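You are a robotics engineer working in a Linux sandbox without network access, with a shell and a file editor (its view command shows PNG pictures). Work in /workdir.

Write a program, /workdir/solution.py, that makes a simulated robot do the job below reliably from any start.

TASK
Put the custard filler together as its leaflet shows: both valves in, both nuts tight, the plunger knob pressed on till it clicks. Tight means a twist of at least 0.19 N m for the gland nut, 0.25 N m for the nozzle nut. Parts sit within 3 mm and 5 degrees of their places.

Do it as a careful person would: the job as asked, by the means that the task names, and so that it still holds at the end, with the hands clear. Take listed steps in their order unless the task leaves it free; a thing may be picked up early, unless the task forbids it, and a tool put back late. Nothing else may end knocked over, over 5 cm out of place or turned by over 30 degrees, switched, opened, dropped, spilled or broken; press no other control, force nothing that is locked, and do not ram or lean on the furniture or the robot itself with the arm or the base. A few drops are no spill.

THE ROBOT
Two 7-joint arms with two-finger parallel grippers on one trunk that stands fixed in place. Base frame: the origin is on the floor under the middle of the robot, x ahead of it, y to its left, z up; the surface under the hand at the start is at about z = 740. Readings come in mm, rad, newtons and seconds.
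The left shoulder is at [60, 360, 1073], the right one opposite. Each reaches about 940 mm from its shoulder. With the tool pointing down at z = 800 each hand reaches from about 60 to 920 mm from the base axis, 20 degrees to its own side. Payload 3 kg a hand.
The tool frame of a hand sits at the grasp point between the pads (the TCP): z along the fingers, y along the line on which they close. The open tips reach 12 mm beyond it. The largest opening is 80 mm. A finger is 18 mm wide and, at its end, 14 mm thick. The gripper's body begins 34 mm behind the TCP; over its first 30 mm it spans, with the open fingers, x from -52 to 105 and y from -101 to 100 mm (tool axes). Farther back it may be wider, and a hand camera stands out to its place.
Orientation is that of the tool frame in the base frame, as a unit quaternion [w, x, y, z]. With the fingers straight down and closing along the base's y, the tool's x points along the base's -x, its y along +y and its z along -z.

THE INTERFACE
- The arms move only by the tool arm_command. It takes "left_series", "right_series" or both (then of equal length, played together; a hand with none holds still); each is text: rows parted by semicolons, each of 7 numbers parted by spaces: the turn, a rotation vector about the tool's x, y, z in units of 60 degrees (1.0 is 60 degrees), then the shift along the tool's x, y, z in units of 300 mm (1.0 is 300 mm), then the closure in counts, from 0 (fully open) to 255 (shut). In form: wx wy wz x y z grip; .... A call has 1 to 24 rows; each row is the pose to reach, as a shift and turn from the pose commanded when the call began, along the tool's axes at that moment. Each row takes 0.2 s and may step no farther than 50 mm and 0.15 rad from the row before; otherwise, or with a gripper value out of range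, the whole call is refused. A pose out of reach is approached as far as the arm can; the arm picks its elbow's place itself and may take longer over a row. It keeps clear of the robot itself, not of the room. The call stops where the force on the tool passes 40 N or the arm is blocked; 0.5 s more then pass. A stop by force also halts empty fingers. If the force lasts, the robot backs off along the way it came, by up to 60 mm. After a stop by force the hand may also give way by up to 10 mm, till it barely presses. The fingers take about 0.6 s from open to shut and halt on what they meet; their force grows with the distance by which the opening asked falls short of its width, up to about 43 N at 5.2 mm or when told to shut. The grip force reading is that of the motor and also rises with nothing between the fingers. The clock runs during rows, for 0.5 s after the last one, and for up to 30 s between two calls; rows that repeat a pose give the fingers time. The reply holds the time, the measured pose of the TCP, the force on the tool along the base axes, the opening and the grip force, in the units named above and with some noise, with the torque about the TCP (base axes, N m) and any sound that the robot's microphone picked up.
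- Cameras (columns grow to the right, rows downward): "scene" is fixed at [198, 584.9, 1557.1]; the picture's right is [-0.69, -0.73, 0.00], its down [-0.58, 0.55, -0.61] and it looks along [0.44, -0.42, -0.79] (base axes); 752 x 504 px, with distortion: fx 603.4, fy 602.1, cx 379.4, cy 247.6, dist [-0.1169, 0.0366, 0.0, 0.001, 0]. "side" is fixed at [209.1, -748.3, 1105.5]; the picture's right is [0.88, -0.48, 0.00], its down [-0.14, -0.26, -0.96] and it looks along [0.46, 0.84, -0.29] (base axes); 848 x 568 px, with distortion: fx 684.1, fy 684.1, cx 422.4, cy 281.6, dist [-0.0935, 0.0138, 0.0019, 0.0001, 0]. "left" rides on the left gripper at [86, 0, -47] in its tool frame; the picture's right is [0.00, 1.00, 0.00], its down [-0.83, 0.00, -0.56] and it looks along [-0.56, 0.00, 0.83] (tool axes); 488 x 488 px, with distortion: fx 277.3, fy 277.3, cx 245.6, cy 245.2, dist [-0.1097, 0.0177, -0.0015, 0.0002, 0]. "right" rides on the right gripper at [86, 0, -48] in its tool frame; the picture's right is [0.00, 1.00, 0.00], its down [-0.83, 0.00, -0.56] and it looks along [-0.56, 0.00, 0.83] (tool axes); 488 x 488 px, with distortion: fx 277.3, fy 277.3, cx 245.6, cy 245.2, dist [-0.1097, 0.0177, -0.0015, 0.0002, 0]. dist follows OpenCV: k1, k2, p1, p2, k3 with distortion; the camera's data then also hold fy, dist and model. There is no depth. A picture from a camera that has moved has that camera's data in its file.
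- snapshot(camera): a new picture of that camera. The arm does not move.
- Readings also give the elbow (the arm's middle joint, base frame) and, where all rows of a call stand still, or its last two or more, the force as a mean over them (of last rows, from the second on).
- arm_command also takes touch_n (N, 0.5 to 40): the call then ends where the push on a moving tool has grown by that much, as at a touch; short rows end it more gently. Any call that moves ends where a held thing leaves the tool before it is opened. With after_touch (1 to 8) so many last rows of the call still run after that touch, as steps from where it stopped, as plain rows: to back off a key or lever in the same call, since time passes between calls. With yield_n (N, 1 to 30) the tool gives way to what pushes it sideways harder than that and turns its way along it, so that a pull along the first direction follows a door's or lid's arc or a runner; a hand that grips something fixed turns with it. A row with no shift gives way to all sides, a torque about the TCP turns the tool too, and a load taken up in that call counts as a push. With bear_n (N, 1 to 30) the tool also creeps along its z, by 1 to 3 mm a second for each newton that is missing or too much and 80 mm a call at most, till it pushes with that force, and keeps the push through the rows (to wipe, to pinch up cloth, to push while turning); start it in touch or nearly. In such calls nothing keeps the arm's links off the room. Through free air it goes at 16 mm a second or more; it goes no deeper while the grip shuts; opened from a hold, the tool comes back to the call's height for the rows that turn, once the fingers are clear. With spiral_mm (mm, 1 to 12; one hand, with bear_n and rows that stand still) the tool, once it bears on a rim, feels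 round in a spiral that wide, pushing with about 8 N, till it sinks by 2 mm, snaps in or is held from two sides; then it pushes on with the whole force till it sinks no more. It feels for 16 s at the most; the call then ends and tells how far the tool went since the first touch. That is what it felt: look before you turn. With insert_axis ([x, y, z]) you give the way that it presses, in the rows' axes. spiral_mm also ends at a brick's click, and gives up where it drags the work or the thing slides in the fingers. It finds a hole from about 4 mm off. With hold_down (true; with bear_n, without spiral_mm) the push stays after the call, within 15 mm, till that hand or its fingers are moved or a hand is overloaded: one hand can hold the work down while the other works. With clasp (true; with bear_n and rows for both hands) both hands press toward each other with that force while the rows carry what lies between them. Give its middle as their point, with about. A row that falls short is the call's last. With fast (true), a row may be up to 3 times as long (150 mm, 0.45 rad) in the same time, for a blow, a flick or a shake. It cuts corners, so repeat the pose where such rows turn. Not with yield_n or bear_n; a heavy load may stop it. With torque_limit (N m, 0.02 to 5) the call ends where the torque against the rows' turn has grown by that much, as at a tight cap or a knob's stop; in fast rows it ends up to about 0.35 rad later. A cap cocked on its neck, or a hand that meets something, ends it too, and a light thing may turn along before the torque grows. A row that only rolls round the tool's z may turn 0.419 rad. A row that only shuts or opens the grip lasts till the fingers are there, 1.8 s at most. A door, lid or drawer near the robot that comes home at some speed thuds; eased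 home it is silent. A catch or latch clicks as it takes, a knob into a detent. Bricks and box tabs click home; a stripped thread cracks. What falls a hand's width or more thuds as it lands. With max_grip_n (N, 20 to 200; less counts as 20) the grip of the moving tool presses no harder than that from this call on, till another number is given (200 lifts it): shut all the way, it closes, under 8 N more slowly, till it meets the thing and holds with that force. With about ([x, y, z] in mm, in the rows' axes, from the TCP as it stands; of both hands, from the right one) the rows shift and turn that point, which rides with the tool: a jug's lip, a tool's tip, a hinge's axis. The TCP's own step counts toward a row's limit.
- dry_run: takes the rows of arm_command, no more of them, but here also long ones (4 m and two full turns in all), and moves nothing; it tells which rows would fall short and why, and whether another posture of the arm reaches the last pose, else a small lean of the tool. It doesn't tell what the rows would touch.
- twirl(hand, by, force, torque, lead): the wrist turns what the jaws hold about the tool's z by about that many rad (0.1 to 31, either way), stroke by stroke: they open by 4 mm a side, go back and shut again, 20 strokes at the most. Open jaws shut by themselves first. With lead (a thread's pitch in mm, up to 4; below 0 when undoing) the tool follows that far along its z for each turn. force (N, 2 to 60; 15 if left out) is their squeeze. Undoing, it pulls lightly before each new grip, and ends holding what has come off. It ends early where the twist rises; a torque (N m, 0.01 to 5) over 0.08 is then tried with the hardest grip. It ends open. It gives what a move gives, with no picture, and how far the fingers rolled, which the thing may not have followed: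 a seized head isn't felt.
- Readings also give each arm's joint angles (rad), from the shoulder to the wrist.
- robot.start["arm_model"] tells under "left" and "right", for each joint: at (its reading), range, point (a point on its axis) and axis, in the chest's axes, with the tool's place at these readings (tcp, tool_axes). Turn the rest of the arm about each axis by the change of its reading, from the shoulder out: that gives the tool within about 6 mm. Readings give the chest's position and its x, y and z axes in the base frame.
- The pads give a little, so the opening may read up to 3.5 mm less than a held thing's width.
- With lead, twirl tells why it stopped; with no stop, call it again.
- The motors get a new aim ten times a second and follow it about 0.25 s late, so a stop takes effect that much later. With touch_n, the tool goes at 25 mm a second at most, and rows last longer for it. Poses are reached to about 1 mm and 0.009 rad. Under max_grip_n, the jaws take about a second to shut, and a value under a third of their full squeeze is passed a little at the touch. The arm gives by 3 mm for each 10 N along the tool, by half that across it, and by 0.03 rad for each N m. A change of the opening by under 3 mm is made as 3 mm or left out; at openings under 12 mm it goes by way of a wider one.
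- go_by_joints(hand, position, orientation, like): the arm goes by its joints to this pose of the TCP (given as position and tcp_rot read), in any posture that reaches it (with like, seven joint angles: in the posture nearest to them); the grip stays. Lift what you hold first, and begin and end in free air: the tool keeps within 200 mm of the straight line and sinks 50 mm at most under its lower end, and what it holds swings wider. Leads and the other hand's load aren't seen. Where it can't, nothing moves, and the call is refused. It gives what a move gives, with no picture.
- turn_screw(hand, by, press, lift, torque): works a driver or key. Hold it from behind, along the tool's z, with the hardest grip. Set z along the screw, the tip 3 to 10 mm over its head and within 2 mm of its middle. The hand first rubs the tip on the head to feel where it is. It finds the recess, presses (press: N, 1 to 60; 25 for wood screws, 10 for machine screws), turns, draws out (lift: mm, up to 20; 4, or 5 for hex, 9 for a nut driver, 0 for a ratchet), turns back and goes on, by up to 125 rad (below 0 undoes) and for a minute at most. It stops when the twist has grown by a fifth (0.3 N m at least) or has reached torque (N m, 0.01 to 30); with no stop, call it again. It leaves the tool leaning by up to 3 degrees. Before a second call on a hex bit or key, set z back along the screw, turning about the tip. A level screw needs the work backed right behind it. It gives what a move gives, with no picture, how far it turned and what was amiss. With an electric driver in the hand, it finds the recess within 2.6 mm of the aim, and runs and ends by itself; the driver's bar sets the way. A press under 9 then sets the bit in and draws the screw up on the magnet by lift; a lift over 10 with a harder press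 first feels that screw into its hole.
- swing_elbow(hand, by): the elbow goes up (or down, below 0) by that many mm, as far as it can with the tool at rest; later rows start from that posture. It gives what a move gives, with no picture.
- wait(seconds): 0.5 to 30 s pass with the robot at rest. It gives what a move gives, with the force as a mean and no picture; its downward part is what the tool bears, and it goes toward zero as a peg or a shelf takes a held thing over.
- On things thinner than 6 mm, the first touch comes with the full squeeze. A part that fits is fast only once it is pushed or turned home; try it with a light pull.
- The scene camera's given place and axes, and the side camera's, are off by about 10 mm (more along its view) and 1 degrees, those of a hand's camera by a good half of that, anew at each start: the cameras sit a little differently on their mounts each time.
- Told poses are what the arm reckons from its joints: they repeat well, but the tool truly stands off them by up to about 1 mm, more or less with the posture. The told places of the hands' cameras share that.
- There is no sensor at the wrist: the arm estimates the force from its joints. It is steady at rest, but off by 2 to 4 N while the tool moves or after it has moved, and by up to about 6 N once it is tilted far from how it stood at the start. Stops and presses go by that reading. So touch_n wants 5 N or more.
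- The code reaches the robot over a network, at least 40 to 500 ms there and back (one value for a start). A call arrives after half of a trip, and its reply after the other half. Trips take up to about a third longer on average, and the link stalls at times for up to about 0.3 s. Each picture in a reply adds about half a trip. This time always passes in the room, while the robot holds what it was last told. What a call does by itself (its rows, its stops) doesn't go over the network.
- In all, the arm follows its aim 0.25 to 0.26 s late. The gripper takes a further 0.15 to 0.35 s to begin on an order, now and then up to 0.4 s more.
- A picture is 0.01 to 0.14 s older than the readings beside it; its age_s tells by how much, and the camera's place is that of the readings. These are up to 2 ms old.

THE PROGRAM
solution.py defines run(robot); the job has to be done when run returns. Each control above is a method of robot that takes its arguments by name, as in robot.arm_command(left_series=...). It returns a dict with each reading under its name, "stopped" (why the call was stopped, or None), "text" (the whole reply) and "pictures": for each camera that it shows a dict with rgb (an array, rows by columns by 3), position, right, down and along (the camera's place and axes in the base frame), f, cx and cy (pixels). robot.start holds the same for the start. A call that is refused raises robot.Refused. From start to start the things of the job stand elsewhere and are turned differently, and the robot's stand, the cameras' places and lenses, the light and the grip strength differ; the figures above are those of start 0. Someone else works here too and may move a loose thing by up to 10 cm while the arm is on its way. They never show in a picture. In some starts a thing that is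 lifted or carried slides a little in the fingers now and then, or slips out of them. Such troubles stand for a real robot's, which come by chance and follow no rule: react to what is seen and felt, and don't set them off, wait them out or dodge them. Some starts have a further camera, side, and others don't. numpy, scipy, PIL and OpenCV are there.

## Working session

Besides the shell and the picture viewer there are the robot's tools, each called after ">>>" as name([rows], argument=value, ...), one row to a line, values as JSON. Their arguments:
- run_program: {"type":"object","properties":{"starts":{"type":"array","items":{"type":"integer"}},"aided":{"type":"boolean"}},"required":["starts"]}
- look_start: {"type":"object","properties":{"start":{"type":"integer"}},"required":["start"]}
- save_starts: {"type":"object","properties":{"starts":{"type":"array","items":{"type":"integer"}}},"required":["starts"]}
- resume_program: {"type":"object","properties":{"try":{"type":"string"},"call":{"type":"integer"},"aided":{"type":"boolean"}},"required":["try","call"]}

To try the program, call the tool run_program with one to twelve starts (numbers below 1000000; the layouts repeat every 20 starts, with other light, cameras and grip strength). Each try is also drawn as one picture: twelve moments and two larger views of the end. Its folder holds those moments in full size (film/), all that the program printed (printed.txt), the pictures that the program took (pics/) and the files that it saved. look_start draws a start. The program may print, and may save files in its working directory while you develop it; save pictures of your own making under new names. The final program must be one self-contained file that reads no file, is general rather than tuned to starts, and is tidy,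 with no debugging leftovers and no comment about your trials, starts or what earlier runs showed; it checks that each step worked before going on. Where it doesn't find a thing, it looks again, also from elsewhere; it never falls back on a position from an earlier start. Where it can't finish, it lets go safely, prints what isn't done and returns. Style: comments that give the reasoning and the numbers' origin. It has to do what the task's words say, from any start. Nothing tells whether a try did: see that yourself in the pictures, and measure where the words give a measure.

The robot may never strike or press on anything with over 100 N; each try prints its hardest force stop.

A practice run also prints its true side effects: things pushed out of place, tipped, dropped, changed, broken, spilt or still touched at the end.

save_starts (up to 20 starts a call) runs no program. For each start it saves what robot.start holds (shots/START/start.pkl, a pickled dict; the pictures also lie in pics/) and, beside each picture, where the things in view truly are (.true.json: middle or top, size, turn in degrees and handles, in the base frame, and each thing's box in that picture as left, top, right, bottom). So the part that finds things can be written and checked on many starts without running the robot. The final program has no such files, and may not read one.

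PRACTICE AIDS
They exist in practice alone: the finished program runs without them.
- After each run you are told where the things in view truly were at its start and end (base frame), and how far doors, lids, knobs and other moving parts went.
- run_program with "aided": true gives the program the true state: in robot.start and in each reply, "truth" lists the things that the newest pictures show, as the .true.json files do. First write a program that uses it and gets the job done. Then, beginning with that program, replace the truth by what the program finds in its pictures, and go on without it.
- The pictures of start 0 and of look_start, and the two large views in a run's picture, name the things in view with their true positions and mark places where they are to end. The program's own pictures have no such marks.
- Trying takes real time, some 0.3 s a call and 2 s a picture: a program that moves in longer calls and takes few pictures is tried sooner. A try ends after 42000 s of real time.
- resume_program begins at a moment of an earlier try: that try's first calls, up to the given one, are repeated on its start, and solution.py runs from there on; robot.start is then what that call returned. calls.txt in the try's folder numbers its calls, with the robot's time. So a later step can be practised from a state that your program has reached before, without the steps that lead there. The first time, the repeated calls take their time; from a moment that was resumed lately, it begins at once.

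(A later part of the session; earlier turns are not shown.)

View /workdir/pics/ov0.png

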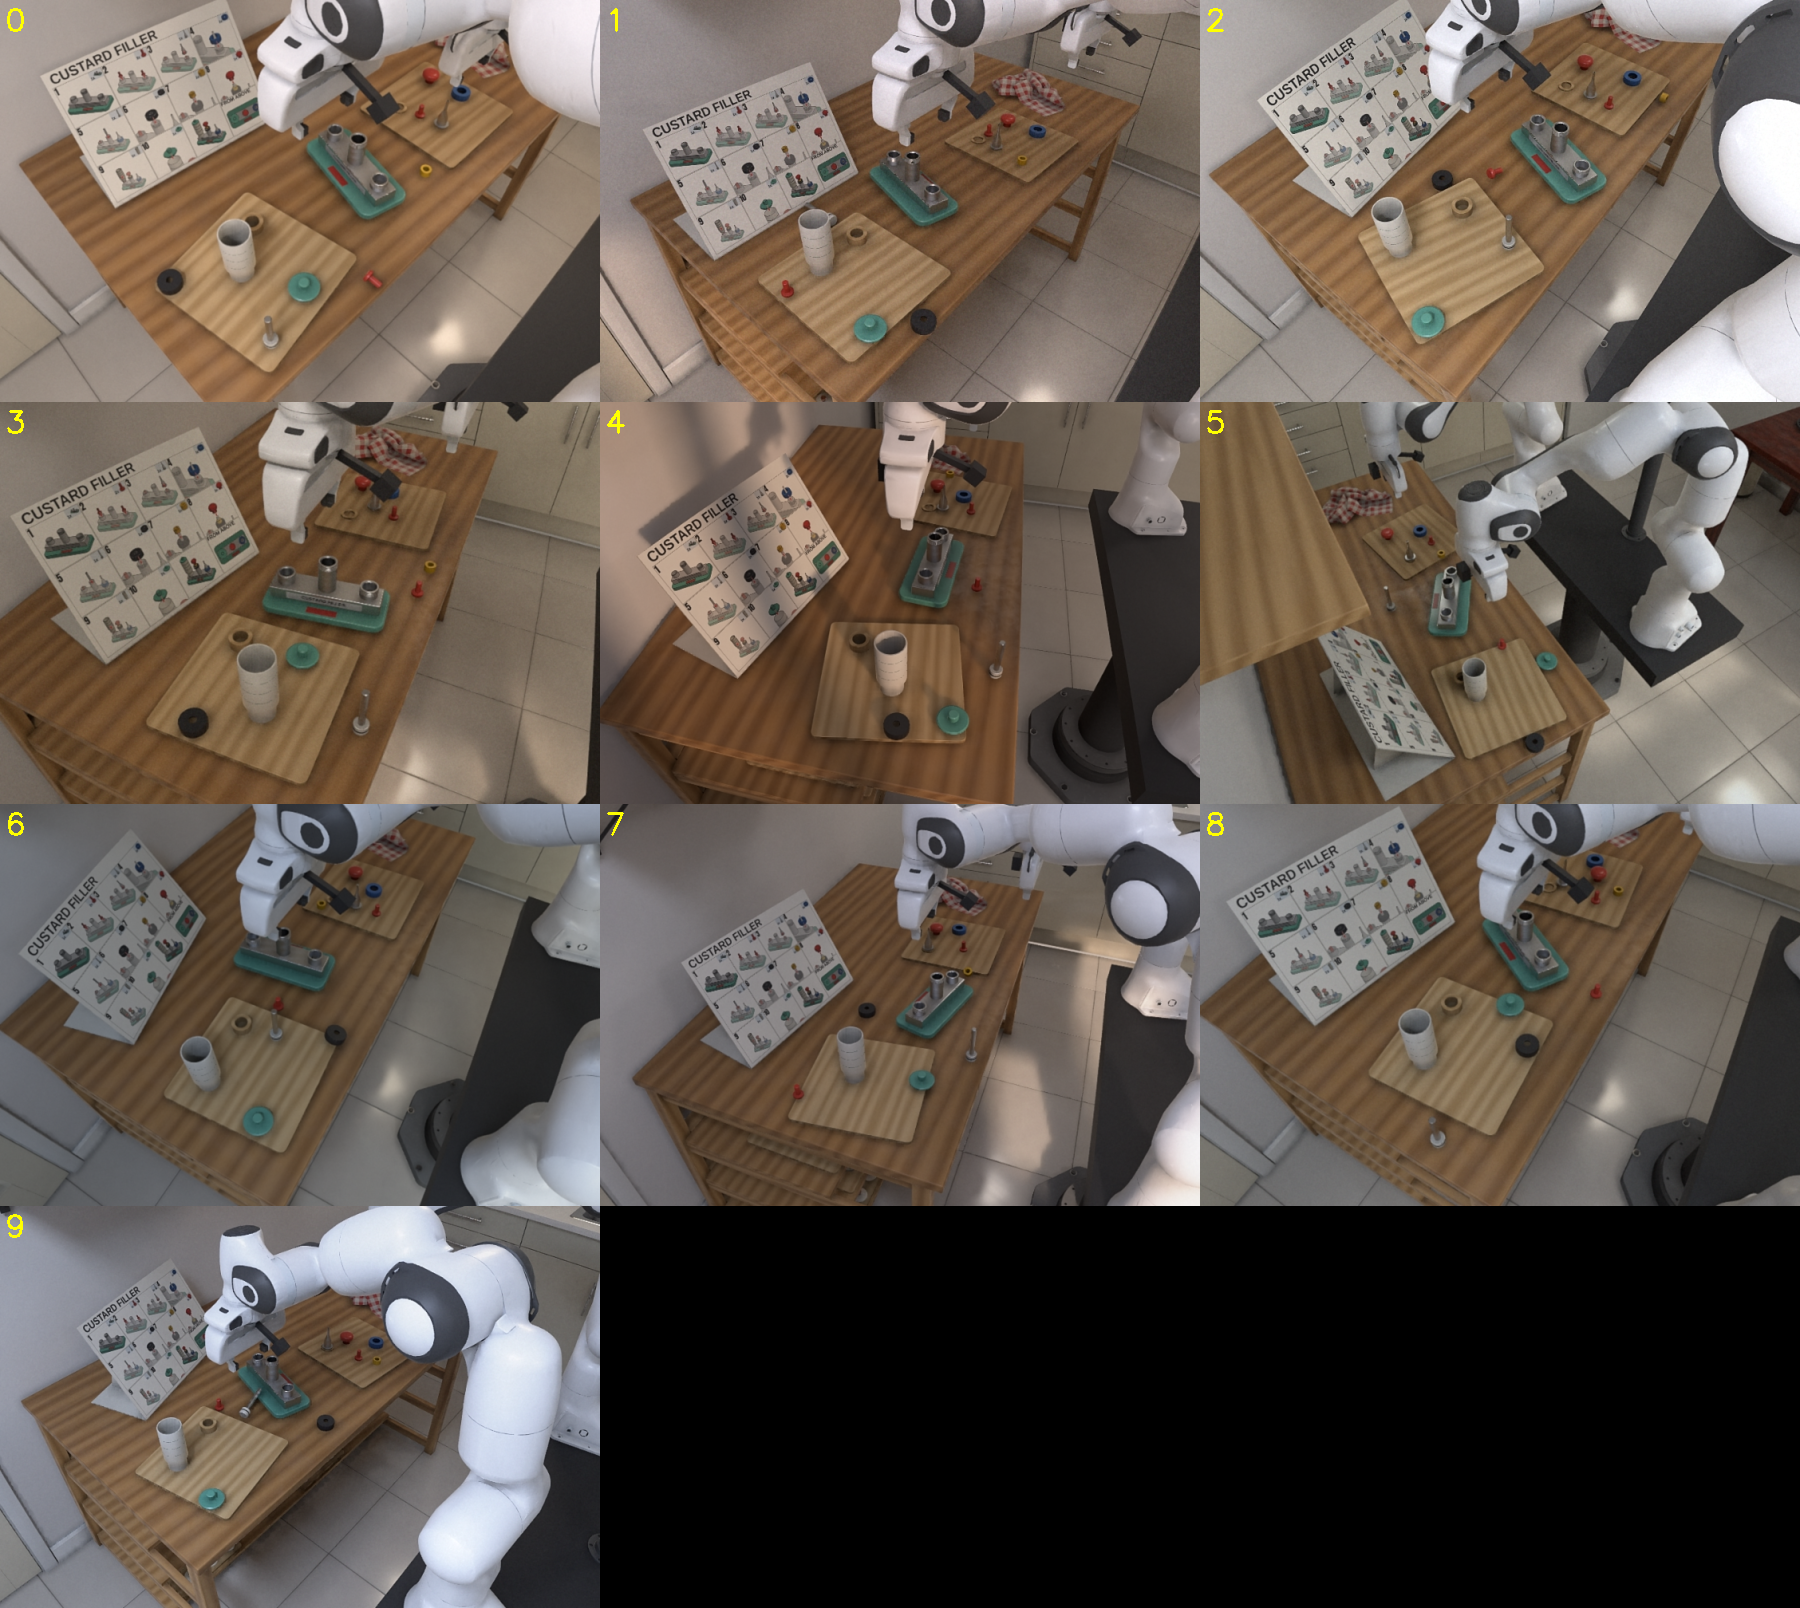

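View /workdir/pics/ov1.png

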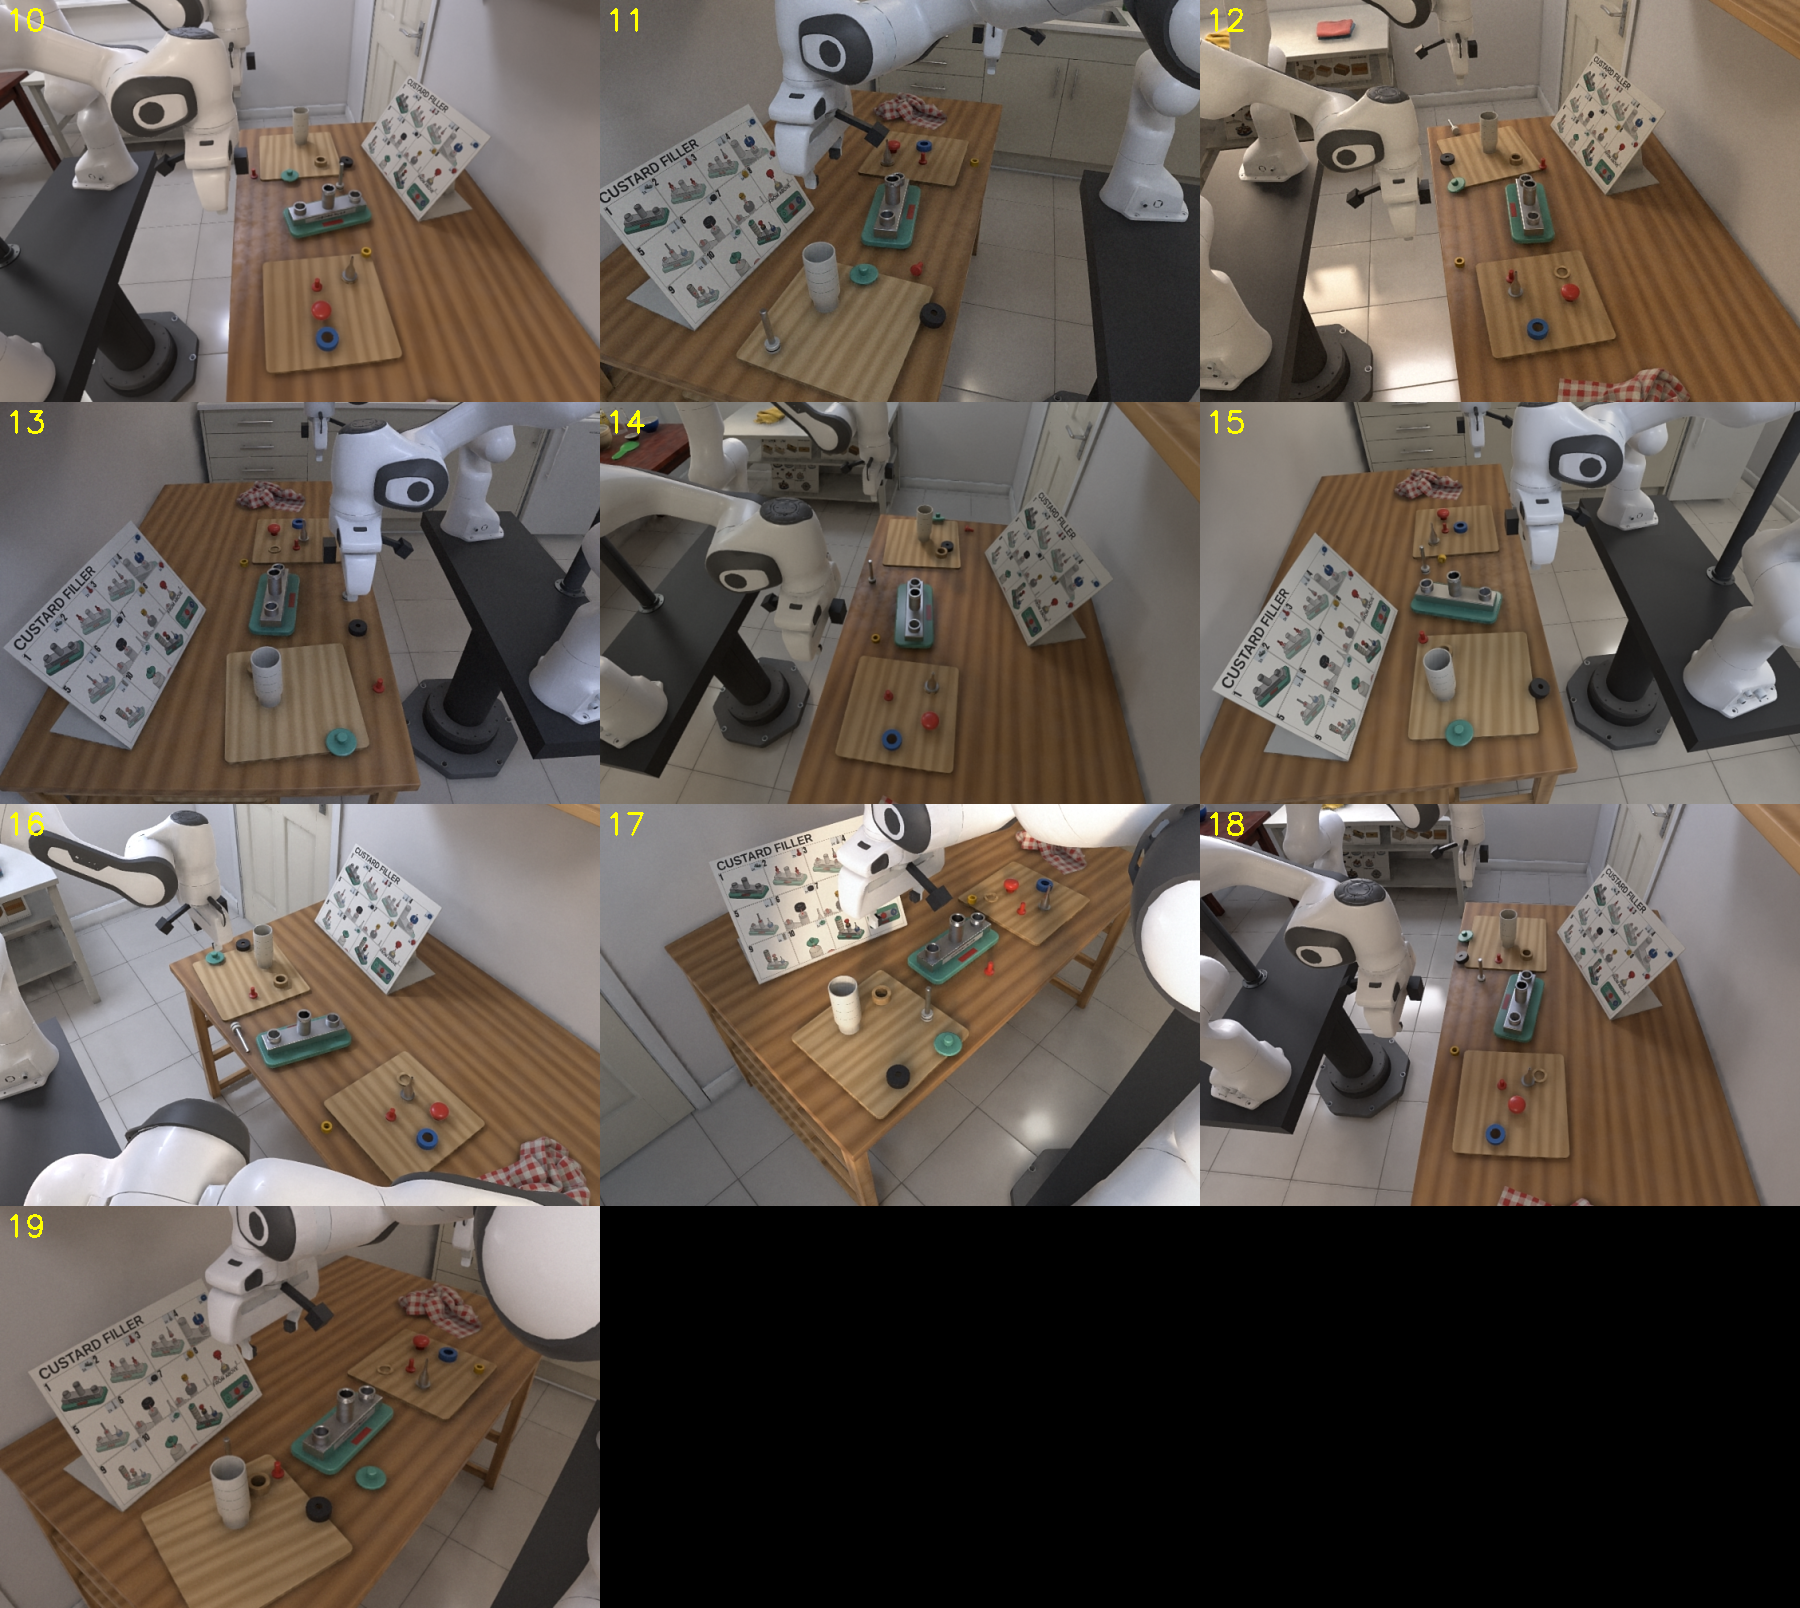

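```bash
cd /workdir; python3 - <<'E'
import cv2,numpy as np
ims=[]
for s in range(20):
    im=cv2.imread(f'/workdir/shots/{s}/pics/000_side.png'); im=cv2.resize(im,(450,301),interpolation=cv2.INTER_AREA); cv2.putText(im,str(s),(5,30),0,1,(0,255,255),2); ims.append(im)
cv2.imwrite(f'/workdir/pics/ov2.png',np.vstack([np.hstack(ims[i*4:i*4+4]) for i in range(5)]))
E
```

```text
(no output)
```

View /workdir/pics/ov2.png

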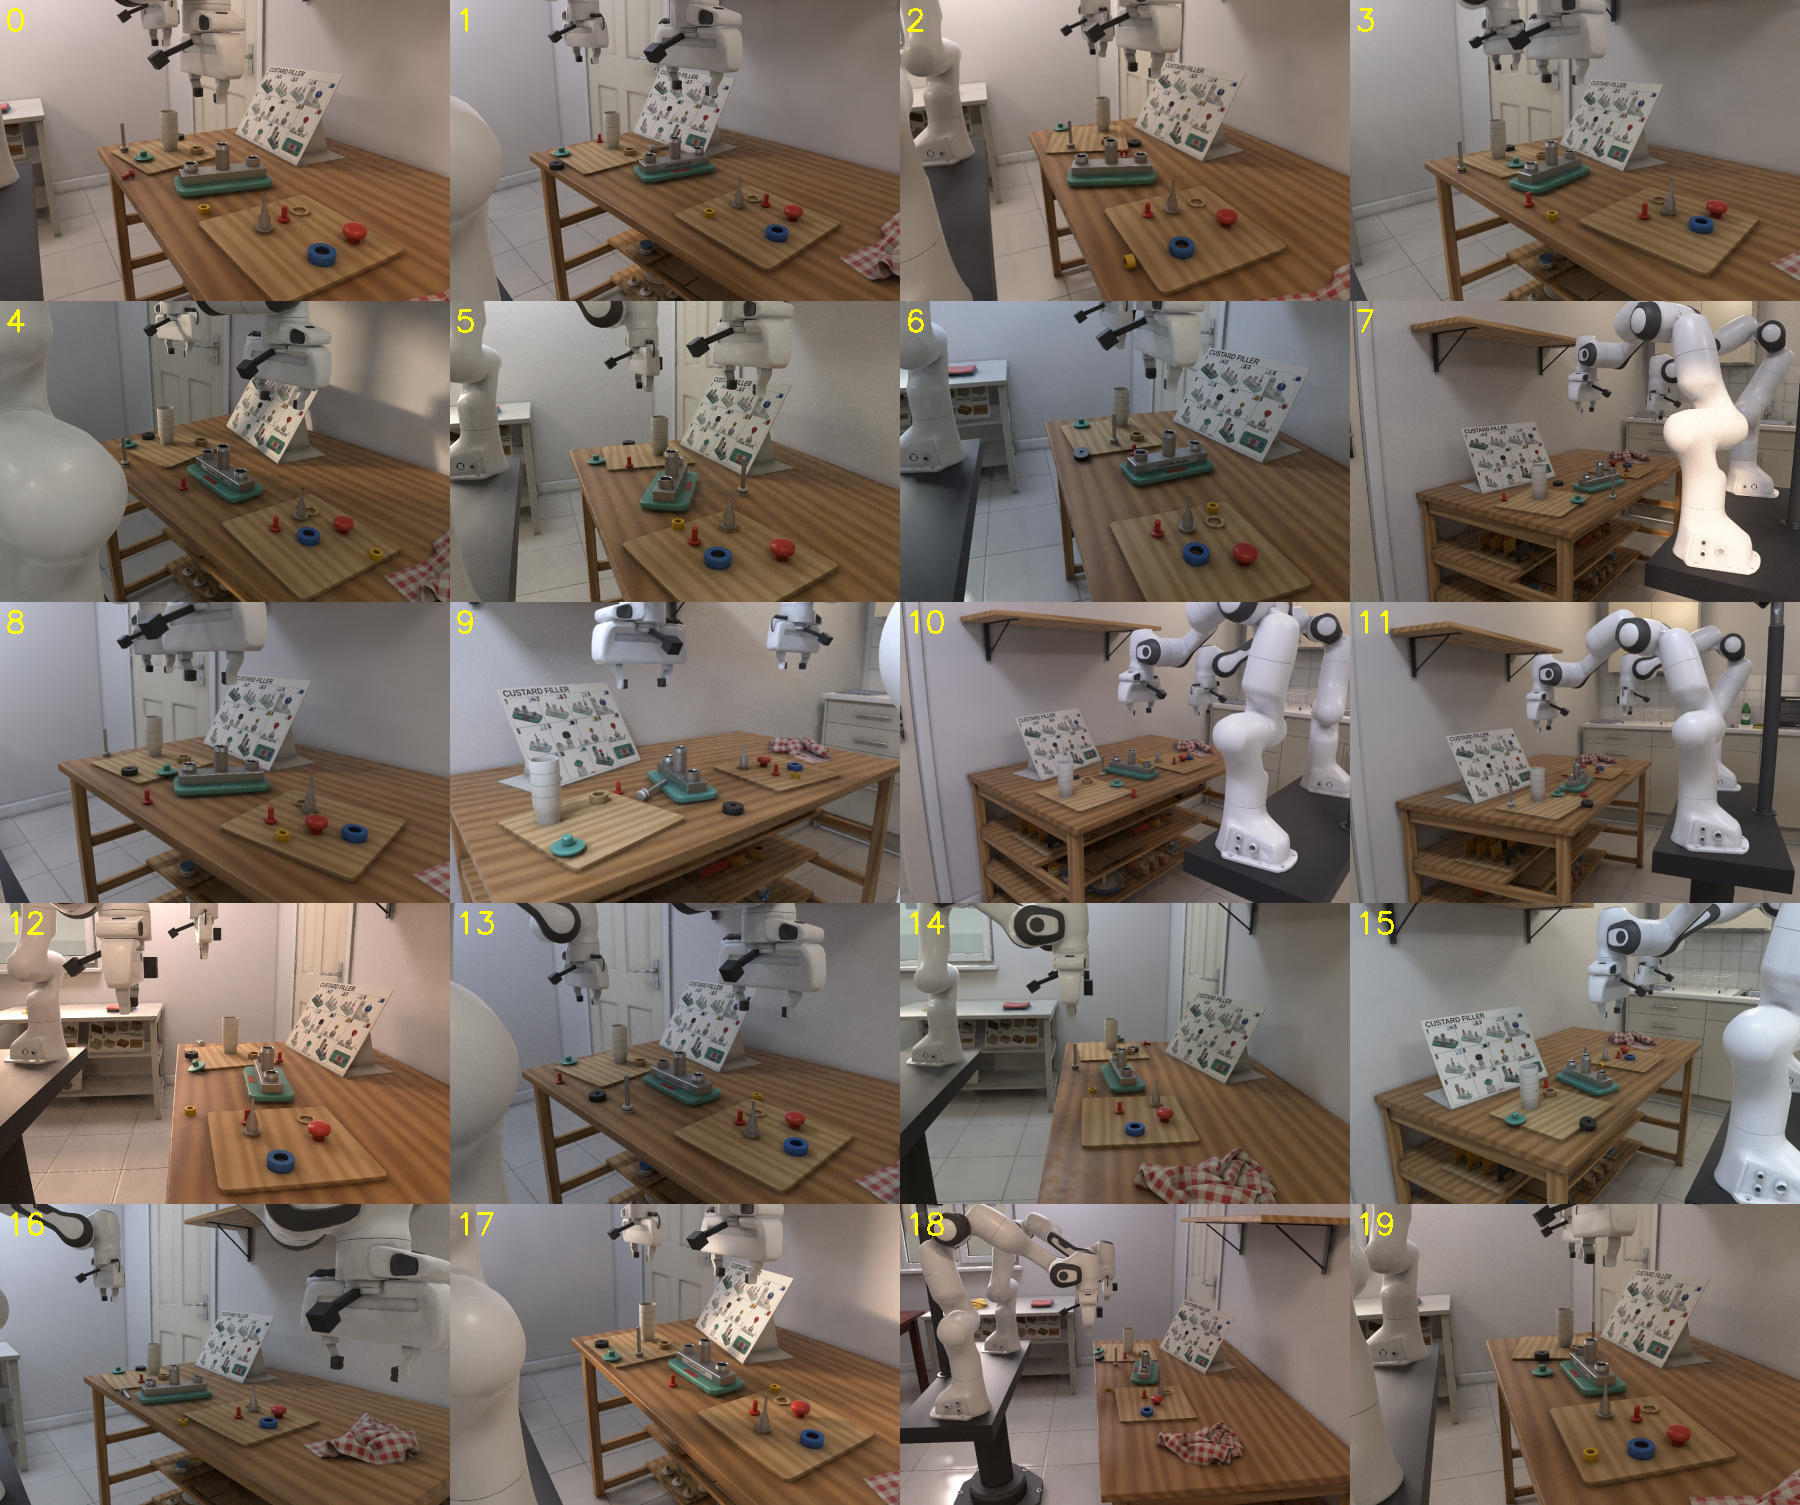

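```bash
mkdir -p /workdir/dev; cd /workdir; cat > dev/lib0.py <<'E'
import numpy as np, cv2, math, pickle, time
from scipy.spatial.transform import Rotation as Rot
def unit(v):
    v=np.asarray(v,float); return v/np.linalg.norm(v)
def q2R(q): return Rot.from_quat([q[1],q[2],q[3],q[0]]).as_matrix()
def R2q(R):
    q=Rot.from_matrix(R).as_quat(); return [q[3],q[0],q[1],q[2]]
def rv(v): return Rot.from_rotvec(np.asarray(v,float)).as_matrix()
def Rz(a): return rv([0,0,a])
DOWN=np.diag([-1.,1.,-1.])
def down(yaw=0.,pitch=0.):
    # yaw: the way the camera looks; pitch>0 tips the fingers forward
    return Rz(yaw)@rv([0,-pitch,0])@DOWN
class Arm:
    def __init__(s,W,side):
        s.W=W; s.side=side; s.grip=0
    @property
    def p(s): return np.array(s.W.last[s.side+'_position'],float)
    @property
    def R(s): return q2R(s.W.last[s.side+'_tcp_rot'])
    @property
    def F(s): return np.array(s.W.last[s.side+'_contact_force'],float)
    @property
    def T(s): return np.array(s.W.last[s.side+'_torque'],float)
    @property
    def width(s): return s.W.last[s.side+'_width']
    @property
    def q(s): return np.array(s.W.last[s.side+'_joint angles'],float)
    def rows(s,rows,**kw):
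        txt='; '.join(' '.join('%.5f'%v for v in list(np.asarray(w)/(math.pi/3))+list(np.asarray(d)/300.))+' %d'%g for w,d,g in rows)
        r=s.W.robot.arm_command(**{s.side+'_series':txt},**kw); s.W.last=r; return r
    def move(s,p,R=None,step=45.,astep=0.14,hold=0,**kw):
        if R is None: R=s.R
        while True:
            p0,R0=s.p,s.R
            d=R0.T@(np.asarray(p,float)-p0); w=Rot.from_matrix(R0.T@R).as_rotvec()
            n=max(1,int(math.ceil(max(np.linalg.norm(d)/step,np.linalg.norm(w)/astep))))
            m=min(n,24-hold)
            rows=[(w*(i+1)/n,d*(i+1)/n,s.grip) for i in range(m)]
            rows+=[rows[-1]]*hold
            r=s.rows(rows,**kw)
            if m==n or r['stopped']: return r
    def jaw(s,mm,n=1,**kw):
        s.grip=int(round(np.clip(255*(1-mm/80.),0,255)))
        return s.rows([(np.zeros(3),np.zeros(3),s.grip)]*n,**kw)
    def look(s,cam,at,yaw,**kw):
        # put the camera at cam, looking at `at`
        pass
    def snap(s):
        r=s.W.robot.snapshot(camera=s.side); return r['pictures'][s.side]
class World:
    def __init__(s,robot):
        s.robot=robot; s.last=robot.start
        s.L=Arm(s,'left'); s.Rt=Arm(s,'right')
CAMP=np.array([86.,0,-47.]); CAMA=unit([-0.56,0,0.83])
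def view(at,dist,yaw,pitch):
    R=down(yaw,pitch); a=R@CAMA
    return np.asarray(at,float)-a*dist-R@CAMP,R
E
cat > dev/e1.py <<'E'
def run(robot):
    W=World(robot); L=W.L; Rr=W.Rt
    print([m for m in dir(robot) if not m.startswith('_')])
    print(robot.start.keys())
    t=time.time()
    r=Rr.move([450,-350,1050],down())
    print(r['text']); print(r.keys(), list(r['pictures']), time.time()-t)
    # leaflet of start 2: centre 870,173,873; yaw -84
    yaw=math.radians(6); u=np.array([-math.sin(yaw),math.cos(yaw),0]); f=np.array([math.cos(yaw),math.sin(yaw),0])
    up=unit(f*0.5+np.array([0,0,0.87]))
    c=np.array([845,170,873.])
    p,R=view(c,330,yaw,math.radians(28)); r=L.move(p,R); print(r['text'],list(r['pictures'])); L.snap()
    for dv in (75,-5,-70):
        for du in (140,45,-50,-145):
            p,R=view(c+u*du+up*dv,170,yaw,math.radians(20)); 
            r=L.move(p,R); print(p,L.p,r['stopped'],list(r['pictures'])); L.snap()
    print(time.time()-t)
E
cat dev/lib0.py dev/e1.py > solution.py; python3 - <<'E'
import json
for f in ['scene','left','side']:
    for t in json.load(open(f'/workdir/shots/2/pics/000_{f}.true.json'))['things']:
        if 'leaf' in t['name']: print(t)
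E
```

```text
{'name': 'filler leaflet', 'centre': [870.0, 173.0, 873.0], 'size': [420.0, 193.0, 265.0], 'yaw': -84.0, 'tilt': 0, 'foot_top_z': [740.0, 1005.0], 'box': [70, -7, 328, 273]}
{'name': 'filler leaflet', 'centre': [870.0, 173.0, 873.0], 'size': [420.0, 193.0, 265.0], 'yaw': -84.0, 'tilt': 0, 'foot_top_z': [740.0, 1005.0], 'box': [100, 266, 410, 474]}
{'name': 'filler leaflet', 'centre': [870.0, 173.0, 873.0], 'size': [420.0, 193.0, 265.0], 'yaw': -84.0, 'tilt': 0, 'foot_top_z': [740.0, 1005.0], 'box': [441, 115, 652, 306]}
```

>>> run_program(starts=[2], aided=true)

```text
start 2: the program ran to its end; ended at 23 s after 27 calls; force stops 0; side effects: none; picture: runs/002_start2/film.png
truly, at the start (base frame, mm): filler pump base middle [500.0, -28.0, 796.0], turned 160.0 degrees; poppet valve middle [587.0, 89.0, 750.0], turned 166.0 degrees; poppet valve middle [495.0, -260.0, 767.0], turned -90.0 degrees; pump plunger middle [446.0, 222.0, 800.0], turned 157.0 degrees; dose collar middle [397.0, -382.0, 753.0], turned 89.0 degrees; filling nozzle middle [554.0, -265.0, 789.0], turned -52.0 degrees; custard hopper middle [613.0, 361.0, 816.0], turned 128.0 degrees; hopper lid middle [459.0, 443.0, 764.0], turned -174.0 degrees; gland nut middle [666.0, 179.0, 748.0], turned 118.0 degrees; plunger knob middle [630.0, -360.0, 766.0], turned -90.0 degrees; nozzle nut middle [499.0, -393.0, 758.0], turned 23.0 degrees; nozzle board middle [555.0, -330.0, 747.0], turned -90.0 degrees; hopper board middle [532.0, 308.0, 755.0], turned -108.0 degrees; filler leaflet middle [870.0, 173.0, 873.0], turned -84.0 degrees
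truly, at the end (base frame, mm): filler pump base middle [500.0, -28.0, 796.0], turned 160.0 degrees; poppet valve middle [587.0, 89.0, 750.0], turned 166.0 degrees; poppet valve middle [495.0, -260.0, 767.0], turned -90.0 degrees; pump plunger middle [446.0, 222.0, 800.0], turned 157.0 degrees; dose collar middle [397.0, -382.0, 753.0], turned 89.0 degrees; filling nozzle middle [554.0, -265.0, 789.0], turned -52.0 degrees; custard hopper middle [613.0, 361.0, 816.0], turned 128.0 degrees; hopper lid middle [459.0, 443.0, 764.0], turned -174.0 degrees; gland nut middle [666.0, 179.0, 748.0], turned 118.0 degrees; plunger knob middle [630.0, -360.0, 766.0], turned -90.0 degrees; nozzle nut middle [499.0, -393.0, 758.0], turned 23.0 degrees; filler leaflet middle [870.0, 173.0, 873.0], turned -84.0 degrees; nozzle board middle [555.0, -330.0, 747.0], turned -90.0 degrees; hopper board middle [532.0, 308.0, 755.0], turned -108.0 degrees
ght_contact_force: [-0.9, 0.6, -0.4]
right_torque: [-0.01, 0.02, -0.02]
right_width: 80.0
right_finger_force: 0.0
right_joint angles: [0.019, -0.459, 0.007, 2.595, 0.005, 1.005, 0.023]
right_elbow: [-6.0, -361.1, 1393.2]
right joints allow a turn about the tool's z of: [2.967, -4.538]
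chest position: [-0.1, 0.0, 1073.0]
chest axes: [[1.0, 0.0, 0.0], [0.0, 1.0, 0.0], [0.0, 0.0, 1.0]]
dict_keys(['stopped', 'text', 'clock', 'left_position', 'left_tcp_rot', 'left_contact_force', 'left_torque', 'left_width', 'left_finger_force', 'left_joint angles', 'left_elbow', 'right_position', 'right_tcp_rot', 'right_contact_force', 'right_torque', 'right_width', 'right_finger_force', 'right_joint angles', 'right_elbow', "right joints allow a turn about the tool's z of", 'chest position', 'chest axes', 'truth', 'pictures']) [] 1.4163789749145508
clock: 3.5
left_position: [652.3, 149.5, 1027.0]
left_tcp_rot: [0.241, -0.049, 0.969, 0.014]
left_contact_force: [0.6, -0.4, 0.1]
left_torque: [-0.24, 0.27, 0.2]
left_width: 80.0
left_finger_force: 0.1
left_joint angles: [0.293, 0.134, 0.058, 2.157, -0.506, 0.456, 0.862]
left_elbow: [178.0, 320.1, 1375.0]
right_position: [450.5, -349.4, 1049.8]
right_tcp_rot: [0.0, 0.001, 1.0, 0.001]
right_contact_force: [-0.7, 1.5, -0.8]
right_torque: [-0.23, 0.01, -0.08]
right_width: 80.0
right_finger_force: 0.0
right_joint angles: [0.019, -0.459, 0.007, 2.595, 0.005, 1.005, 0.023]
right_elbow: [-6.0, -361.1, 1393.2]
left joints allow a turn about the tool's z of: [4.538, -1.222]
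chest position: [0.1, 0.0, 1073.0]
chest axes: [[1.0, -0.0001, -0.0002], [0.0001, 1.0, 0.0], [0.0002, 0.0, 1.0]] []
[ 827.09786524  308.88956895 1023.17973217] [ 827.3  309.  1022.4] None []
[ 837.02806925  214.40998889 1023.17973217] [ 836.6  215.5 1024. ] None []
[ 846.95827326  119.93040883 1023.17973217] [ 847.3  120.3 1023. ] None []
[ 856.88847727   25.45082877 1023.17973217] [ 854.    41.  1022.5] None []
[787.45352726 304.72278113 953.81861665] [787.  305.2 954.9] None []
[797.38373128 210.24320107 953.81861665] [797.4 210.8 953.1] None []
[807.31393529 115.76362101 953.81861665] [807.2 115.3 954.2] None []
[817.2441393   21.28404095 953.81861665] [816.6  20.8 953.7] None []
[755.24250266 301.33726602 897.46271029] [756.3 301.3 897.8] None []
[765.17270667 206.85768596 897.46271029] [765.8 208.6 897.7] None []
[775.10291068 112.3781059  897.46271029] [775.3 111.8 897.2] None []
[785.03311469  17.89852584 897.46271029] [784.1  17.5 897.9] None []
21.89679718017578
```

```bash
cd /workdir; ls runs/002_start2 runs/002_start2/pics runs/002_start2/film; head -c 1200 runs/002_start2/printed.txt; head -5 runs/002_start2/calls.txt; python3 - <<'E'
import cv2,numpy as np,glob
fs=sorted(glob.glob('/workdir/runs/002_start2/pics/*left.png'))
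print(fs)
ims=[cv2.imread(f)[::-1,::-1] for f in fs[-12:]]
cv2.imwrite('/workdir/pics/leaf.png',np.vstack([np.hstack(ims[i*4:i*4+4]) for i in range(3)]))
E
```

```text
runs/002_start2:
calls.txt
film
film.png
pics
printed.txt
solution.py

runs/002_start2/film:
00_0s.png
01_0s.png
02_5s.png
03_5s.png
04_5s.png
05_12s.png
06_12s.png
07_19s.png
08_19s.png
09_19s.png
10_23s.png
11_23s.png

runs/002_start2/pics:
000_left.json
000_left.png
000_right.json
000_right.png
000_scene.json
000_scene.png
000_side.json
000_side.png
003_left.json
003_left.png
006_left.json
006_left.png
008_left.json
008_left.png
010_left.json
010_left.png
012_left.json
012_left.png
015_left.json
015_left.png
017_left.json
017_left.png
019_left.json
019_left.png
021_left.json
021_left.png
024_left.json
024_left.png
026_left.json
026_left.png
028_left.json
028_left.png
030_left.json
030_left.png
['Refused', 'start']
dict_keys(['stopped', 'text', 'clock', 'left_position', 'left_tcp_rot', 'left_contact_force', 'left_torque', 'left_width', 'left_finger_force', 'left_joint angles', 'left_elbow', 'right_position', 'right_tcp_rot', 'right_contact_force', 'right_torque', 'right_width', 'right_finger_force', 'right_joint angles', 'right_elbow', 'chest position', 'chest axes', 'truth', 'pictures', 'arm_model'])
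clock: 2.0
left_position: [534.7, 168.1, 1071.2]
left_tcp_rot: [0.0, 0.0, 1.0, 0.0]
left_contact_force: [0.5, -0.5, 0.6]
left_torque: [-0.16, 0.11, 0.11]
left_width: 80.0
left_finger_force: 0.1
left_joint angles: [0.3, -0.105, 0.082, 2.19, 0.01, 1.054, 0.377]
left_elbow: [104.8, 339.0, 1396.0]
right_position: [450.3, -349.4, 1049.9]
right_tcp_rot: [0.0, 0.001, 1.0, 0.001]
right_contact_force: [-0.9, 0.6, -0.4]
right_torque: [-0.01, 0.02, -0.02]
right_width: 80.0
right_finger_force: 0.0
right_joint angles: [0.019, -0.459, 0.007, 2.595, 0.005, 1.005, 0.023]
right_elbow: [-6.0, -361.1, 1393.2]
right joints allow a turn about the tool's z of: [2.967, -4.538]
chest position: [-0.1, 0.0, 1073.0]
chest axes: [[1.0, 0.0, 0.0], [0.0, 1.0, 0.0], [0.0, 0.0, 1.0]]
dict_keys(['stopped', 1 2.0 s arm_command
2 3.5 s arm_command
3 3.6 s snapshot
4 5.4 s arm_command
5 5.5 s snapshot
['/workdir/runs/002_start2/pics/000_left.png', '/workdir/runs/002_start2/pics/003_left.png', '/workdir/runs/002_start2/pics/006_left.png', '/workdir/runs/002_start2/pics/008_left.png', '/workdir/runs/002_start2/pics/010_left.png', '/workdir/runs/002_start2/pics/012_left.png', '/workdir/runs/002_start2/pics/015_left.png', '/workdir/runs/002_start2/pics/017_left.png', '/workdir/runs/002_start2/pics/019_left.png', '/workdir/runs/002_start2/pics/021_left.png', '/workdir/runs/002_start2/pics/024_left.png', '/workdir/runs/002_start2/pics/026_left.png', '/workdir/runs/002_start2/pics/028_left.png', '/workdir/runs/002_start2/pics/030_left.png']
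```

View /workdir/pics/leaf.png

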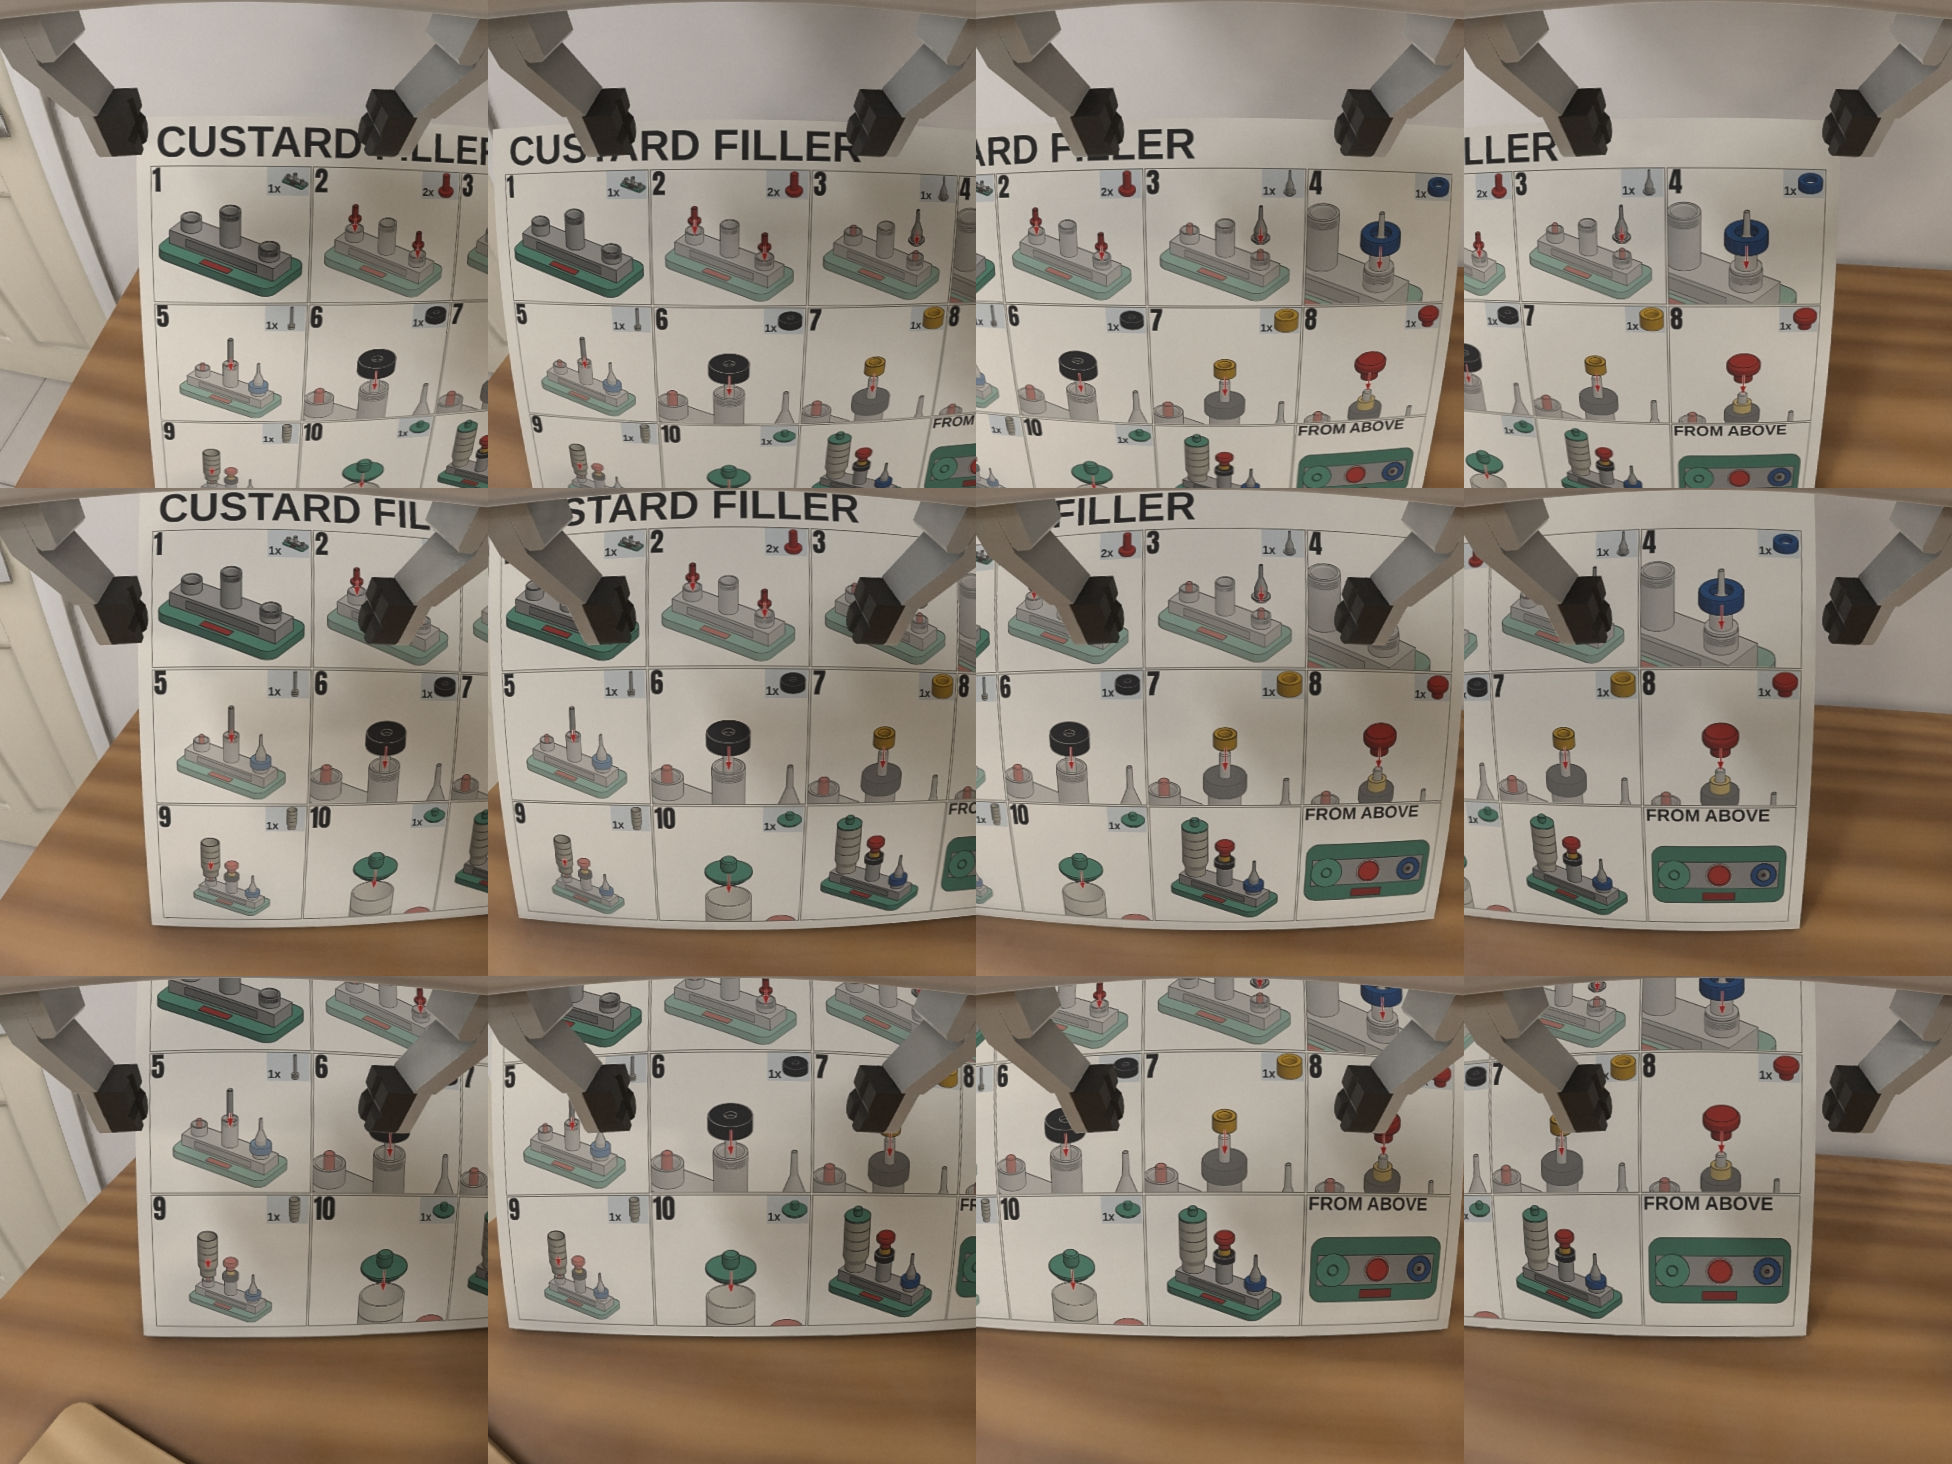

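```bash
cd /workdir; cat > dev/e2.py <<'E'
def things(r):
    t=r['truth']
    return t['things'] if isinstance(t,dict) else t
def hand_pts():
    P=[]
    for y in (-47,47):
        for z in (12,-10,-34): P.append([0,y,z])
    for x in (-35,0,35):
        for y in np.linspace(-100,100,9):
            for z in (-34,-70,-100): P.append([x,y,z])
    for x in (60,85,105):
        for y in (-20,0,20):
            for z in (-30,-70): P.append([x,y,z])
    return np.array(P,float)
def clear(p,R,T):
    P=hand_pts()@R.T+p; m=P[:,2].min()-750
    for t in T:
        if 'size' not in t: continue
        c=np.array(t['centre']); Q=(P-c)@Rz(math.radians(t['yaw'])); h=np.array(t['size'])/2
        if t['tilt']>30: h=np.array([h.max(),h.max(),20])
        m=min(m,np.linalg.norm(np.maximum(np.abs(Q)-h,0),axis=1).min())
    return m
def run(robot):
    W=World(robot); L=W.L; Rr=W.Rt
    print(robot.start['truth'])
    T=things(robot.start); log=[]
    Rr.move([350,-450,1050],down()); L.move([350,450,1080],down())
    for t in T:
        if 'size' not in t or 'board' in t['name'] or 'leaf' in t['name']: continue
        c=np.array(t['centre'],float); A=L if c[1]>-40 else Rr
        tg=[c]
        if 'base' in t['name']:
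            u=Rz(math.radians(t['yaw']))@[1,0,0]; tg=[c+u*d+[0,0,z] for d,z in((-85,15),(0,35),(85,15))]
        for c in tg:
          for yaw,pitch in ((-50,25),(0,25),(50,25),(0,-20)):
            for dist in range(110,400,10):
                p,R=view(c,dist+(t['size'][2]>70 and 'base' not in t['name'])*20,math.radians(yaw),math.radians(pitch))
                if clear(p,R,T)>15: break
            A.move([A.p[0],A.p[1],1000]); A.move([p[0],p[1],max(1000,p[2])],R); r=A.move(p,R,hold=2)
            pic=A.snap(); log.append((t['name'],c,A.side,A.p,A.R,A.q,pic))
        A.move([A.p[0],A.p[1],1000]); A.move([350,450 if A is L else -450,1050],down())
    pickle.dump((log,T),open('close.pkl','wb'))
E
cat dev/lib0.py dev/e2.py > solution.py
```

```text
(no output)
```

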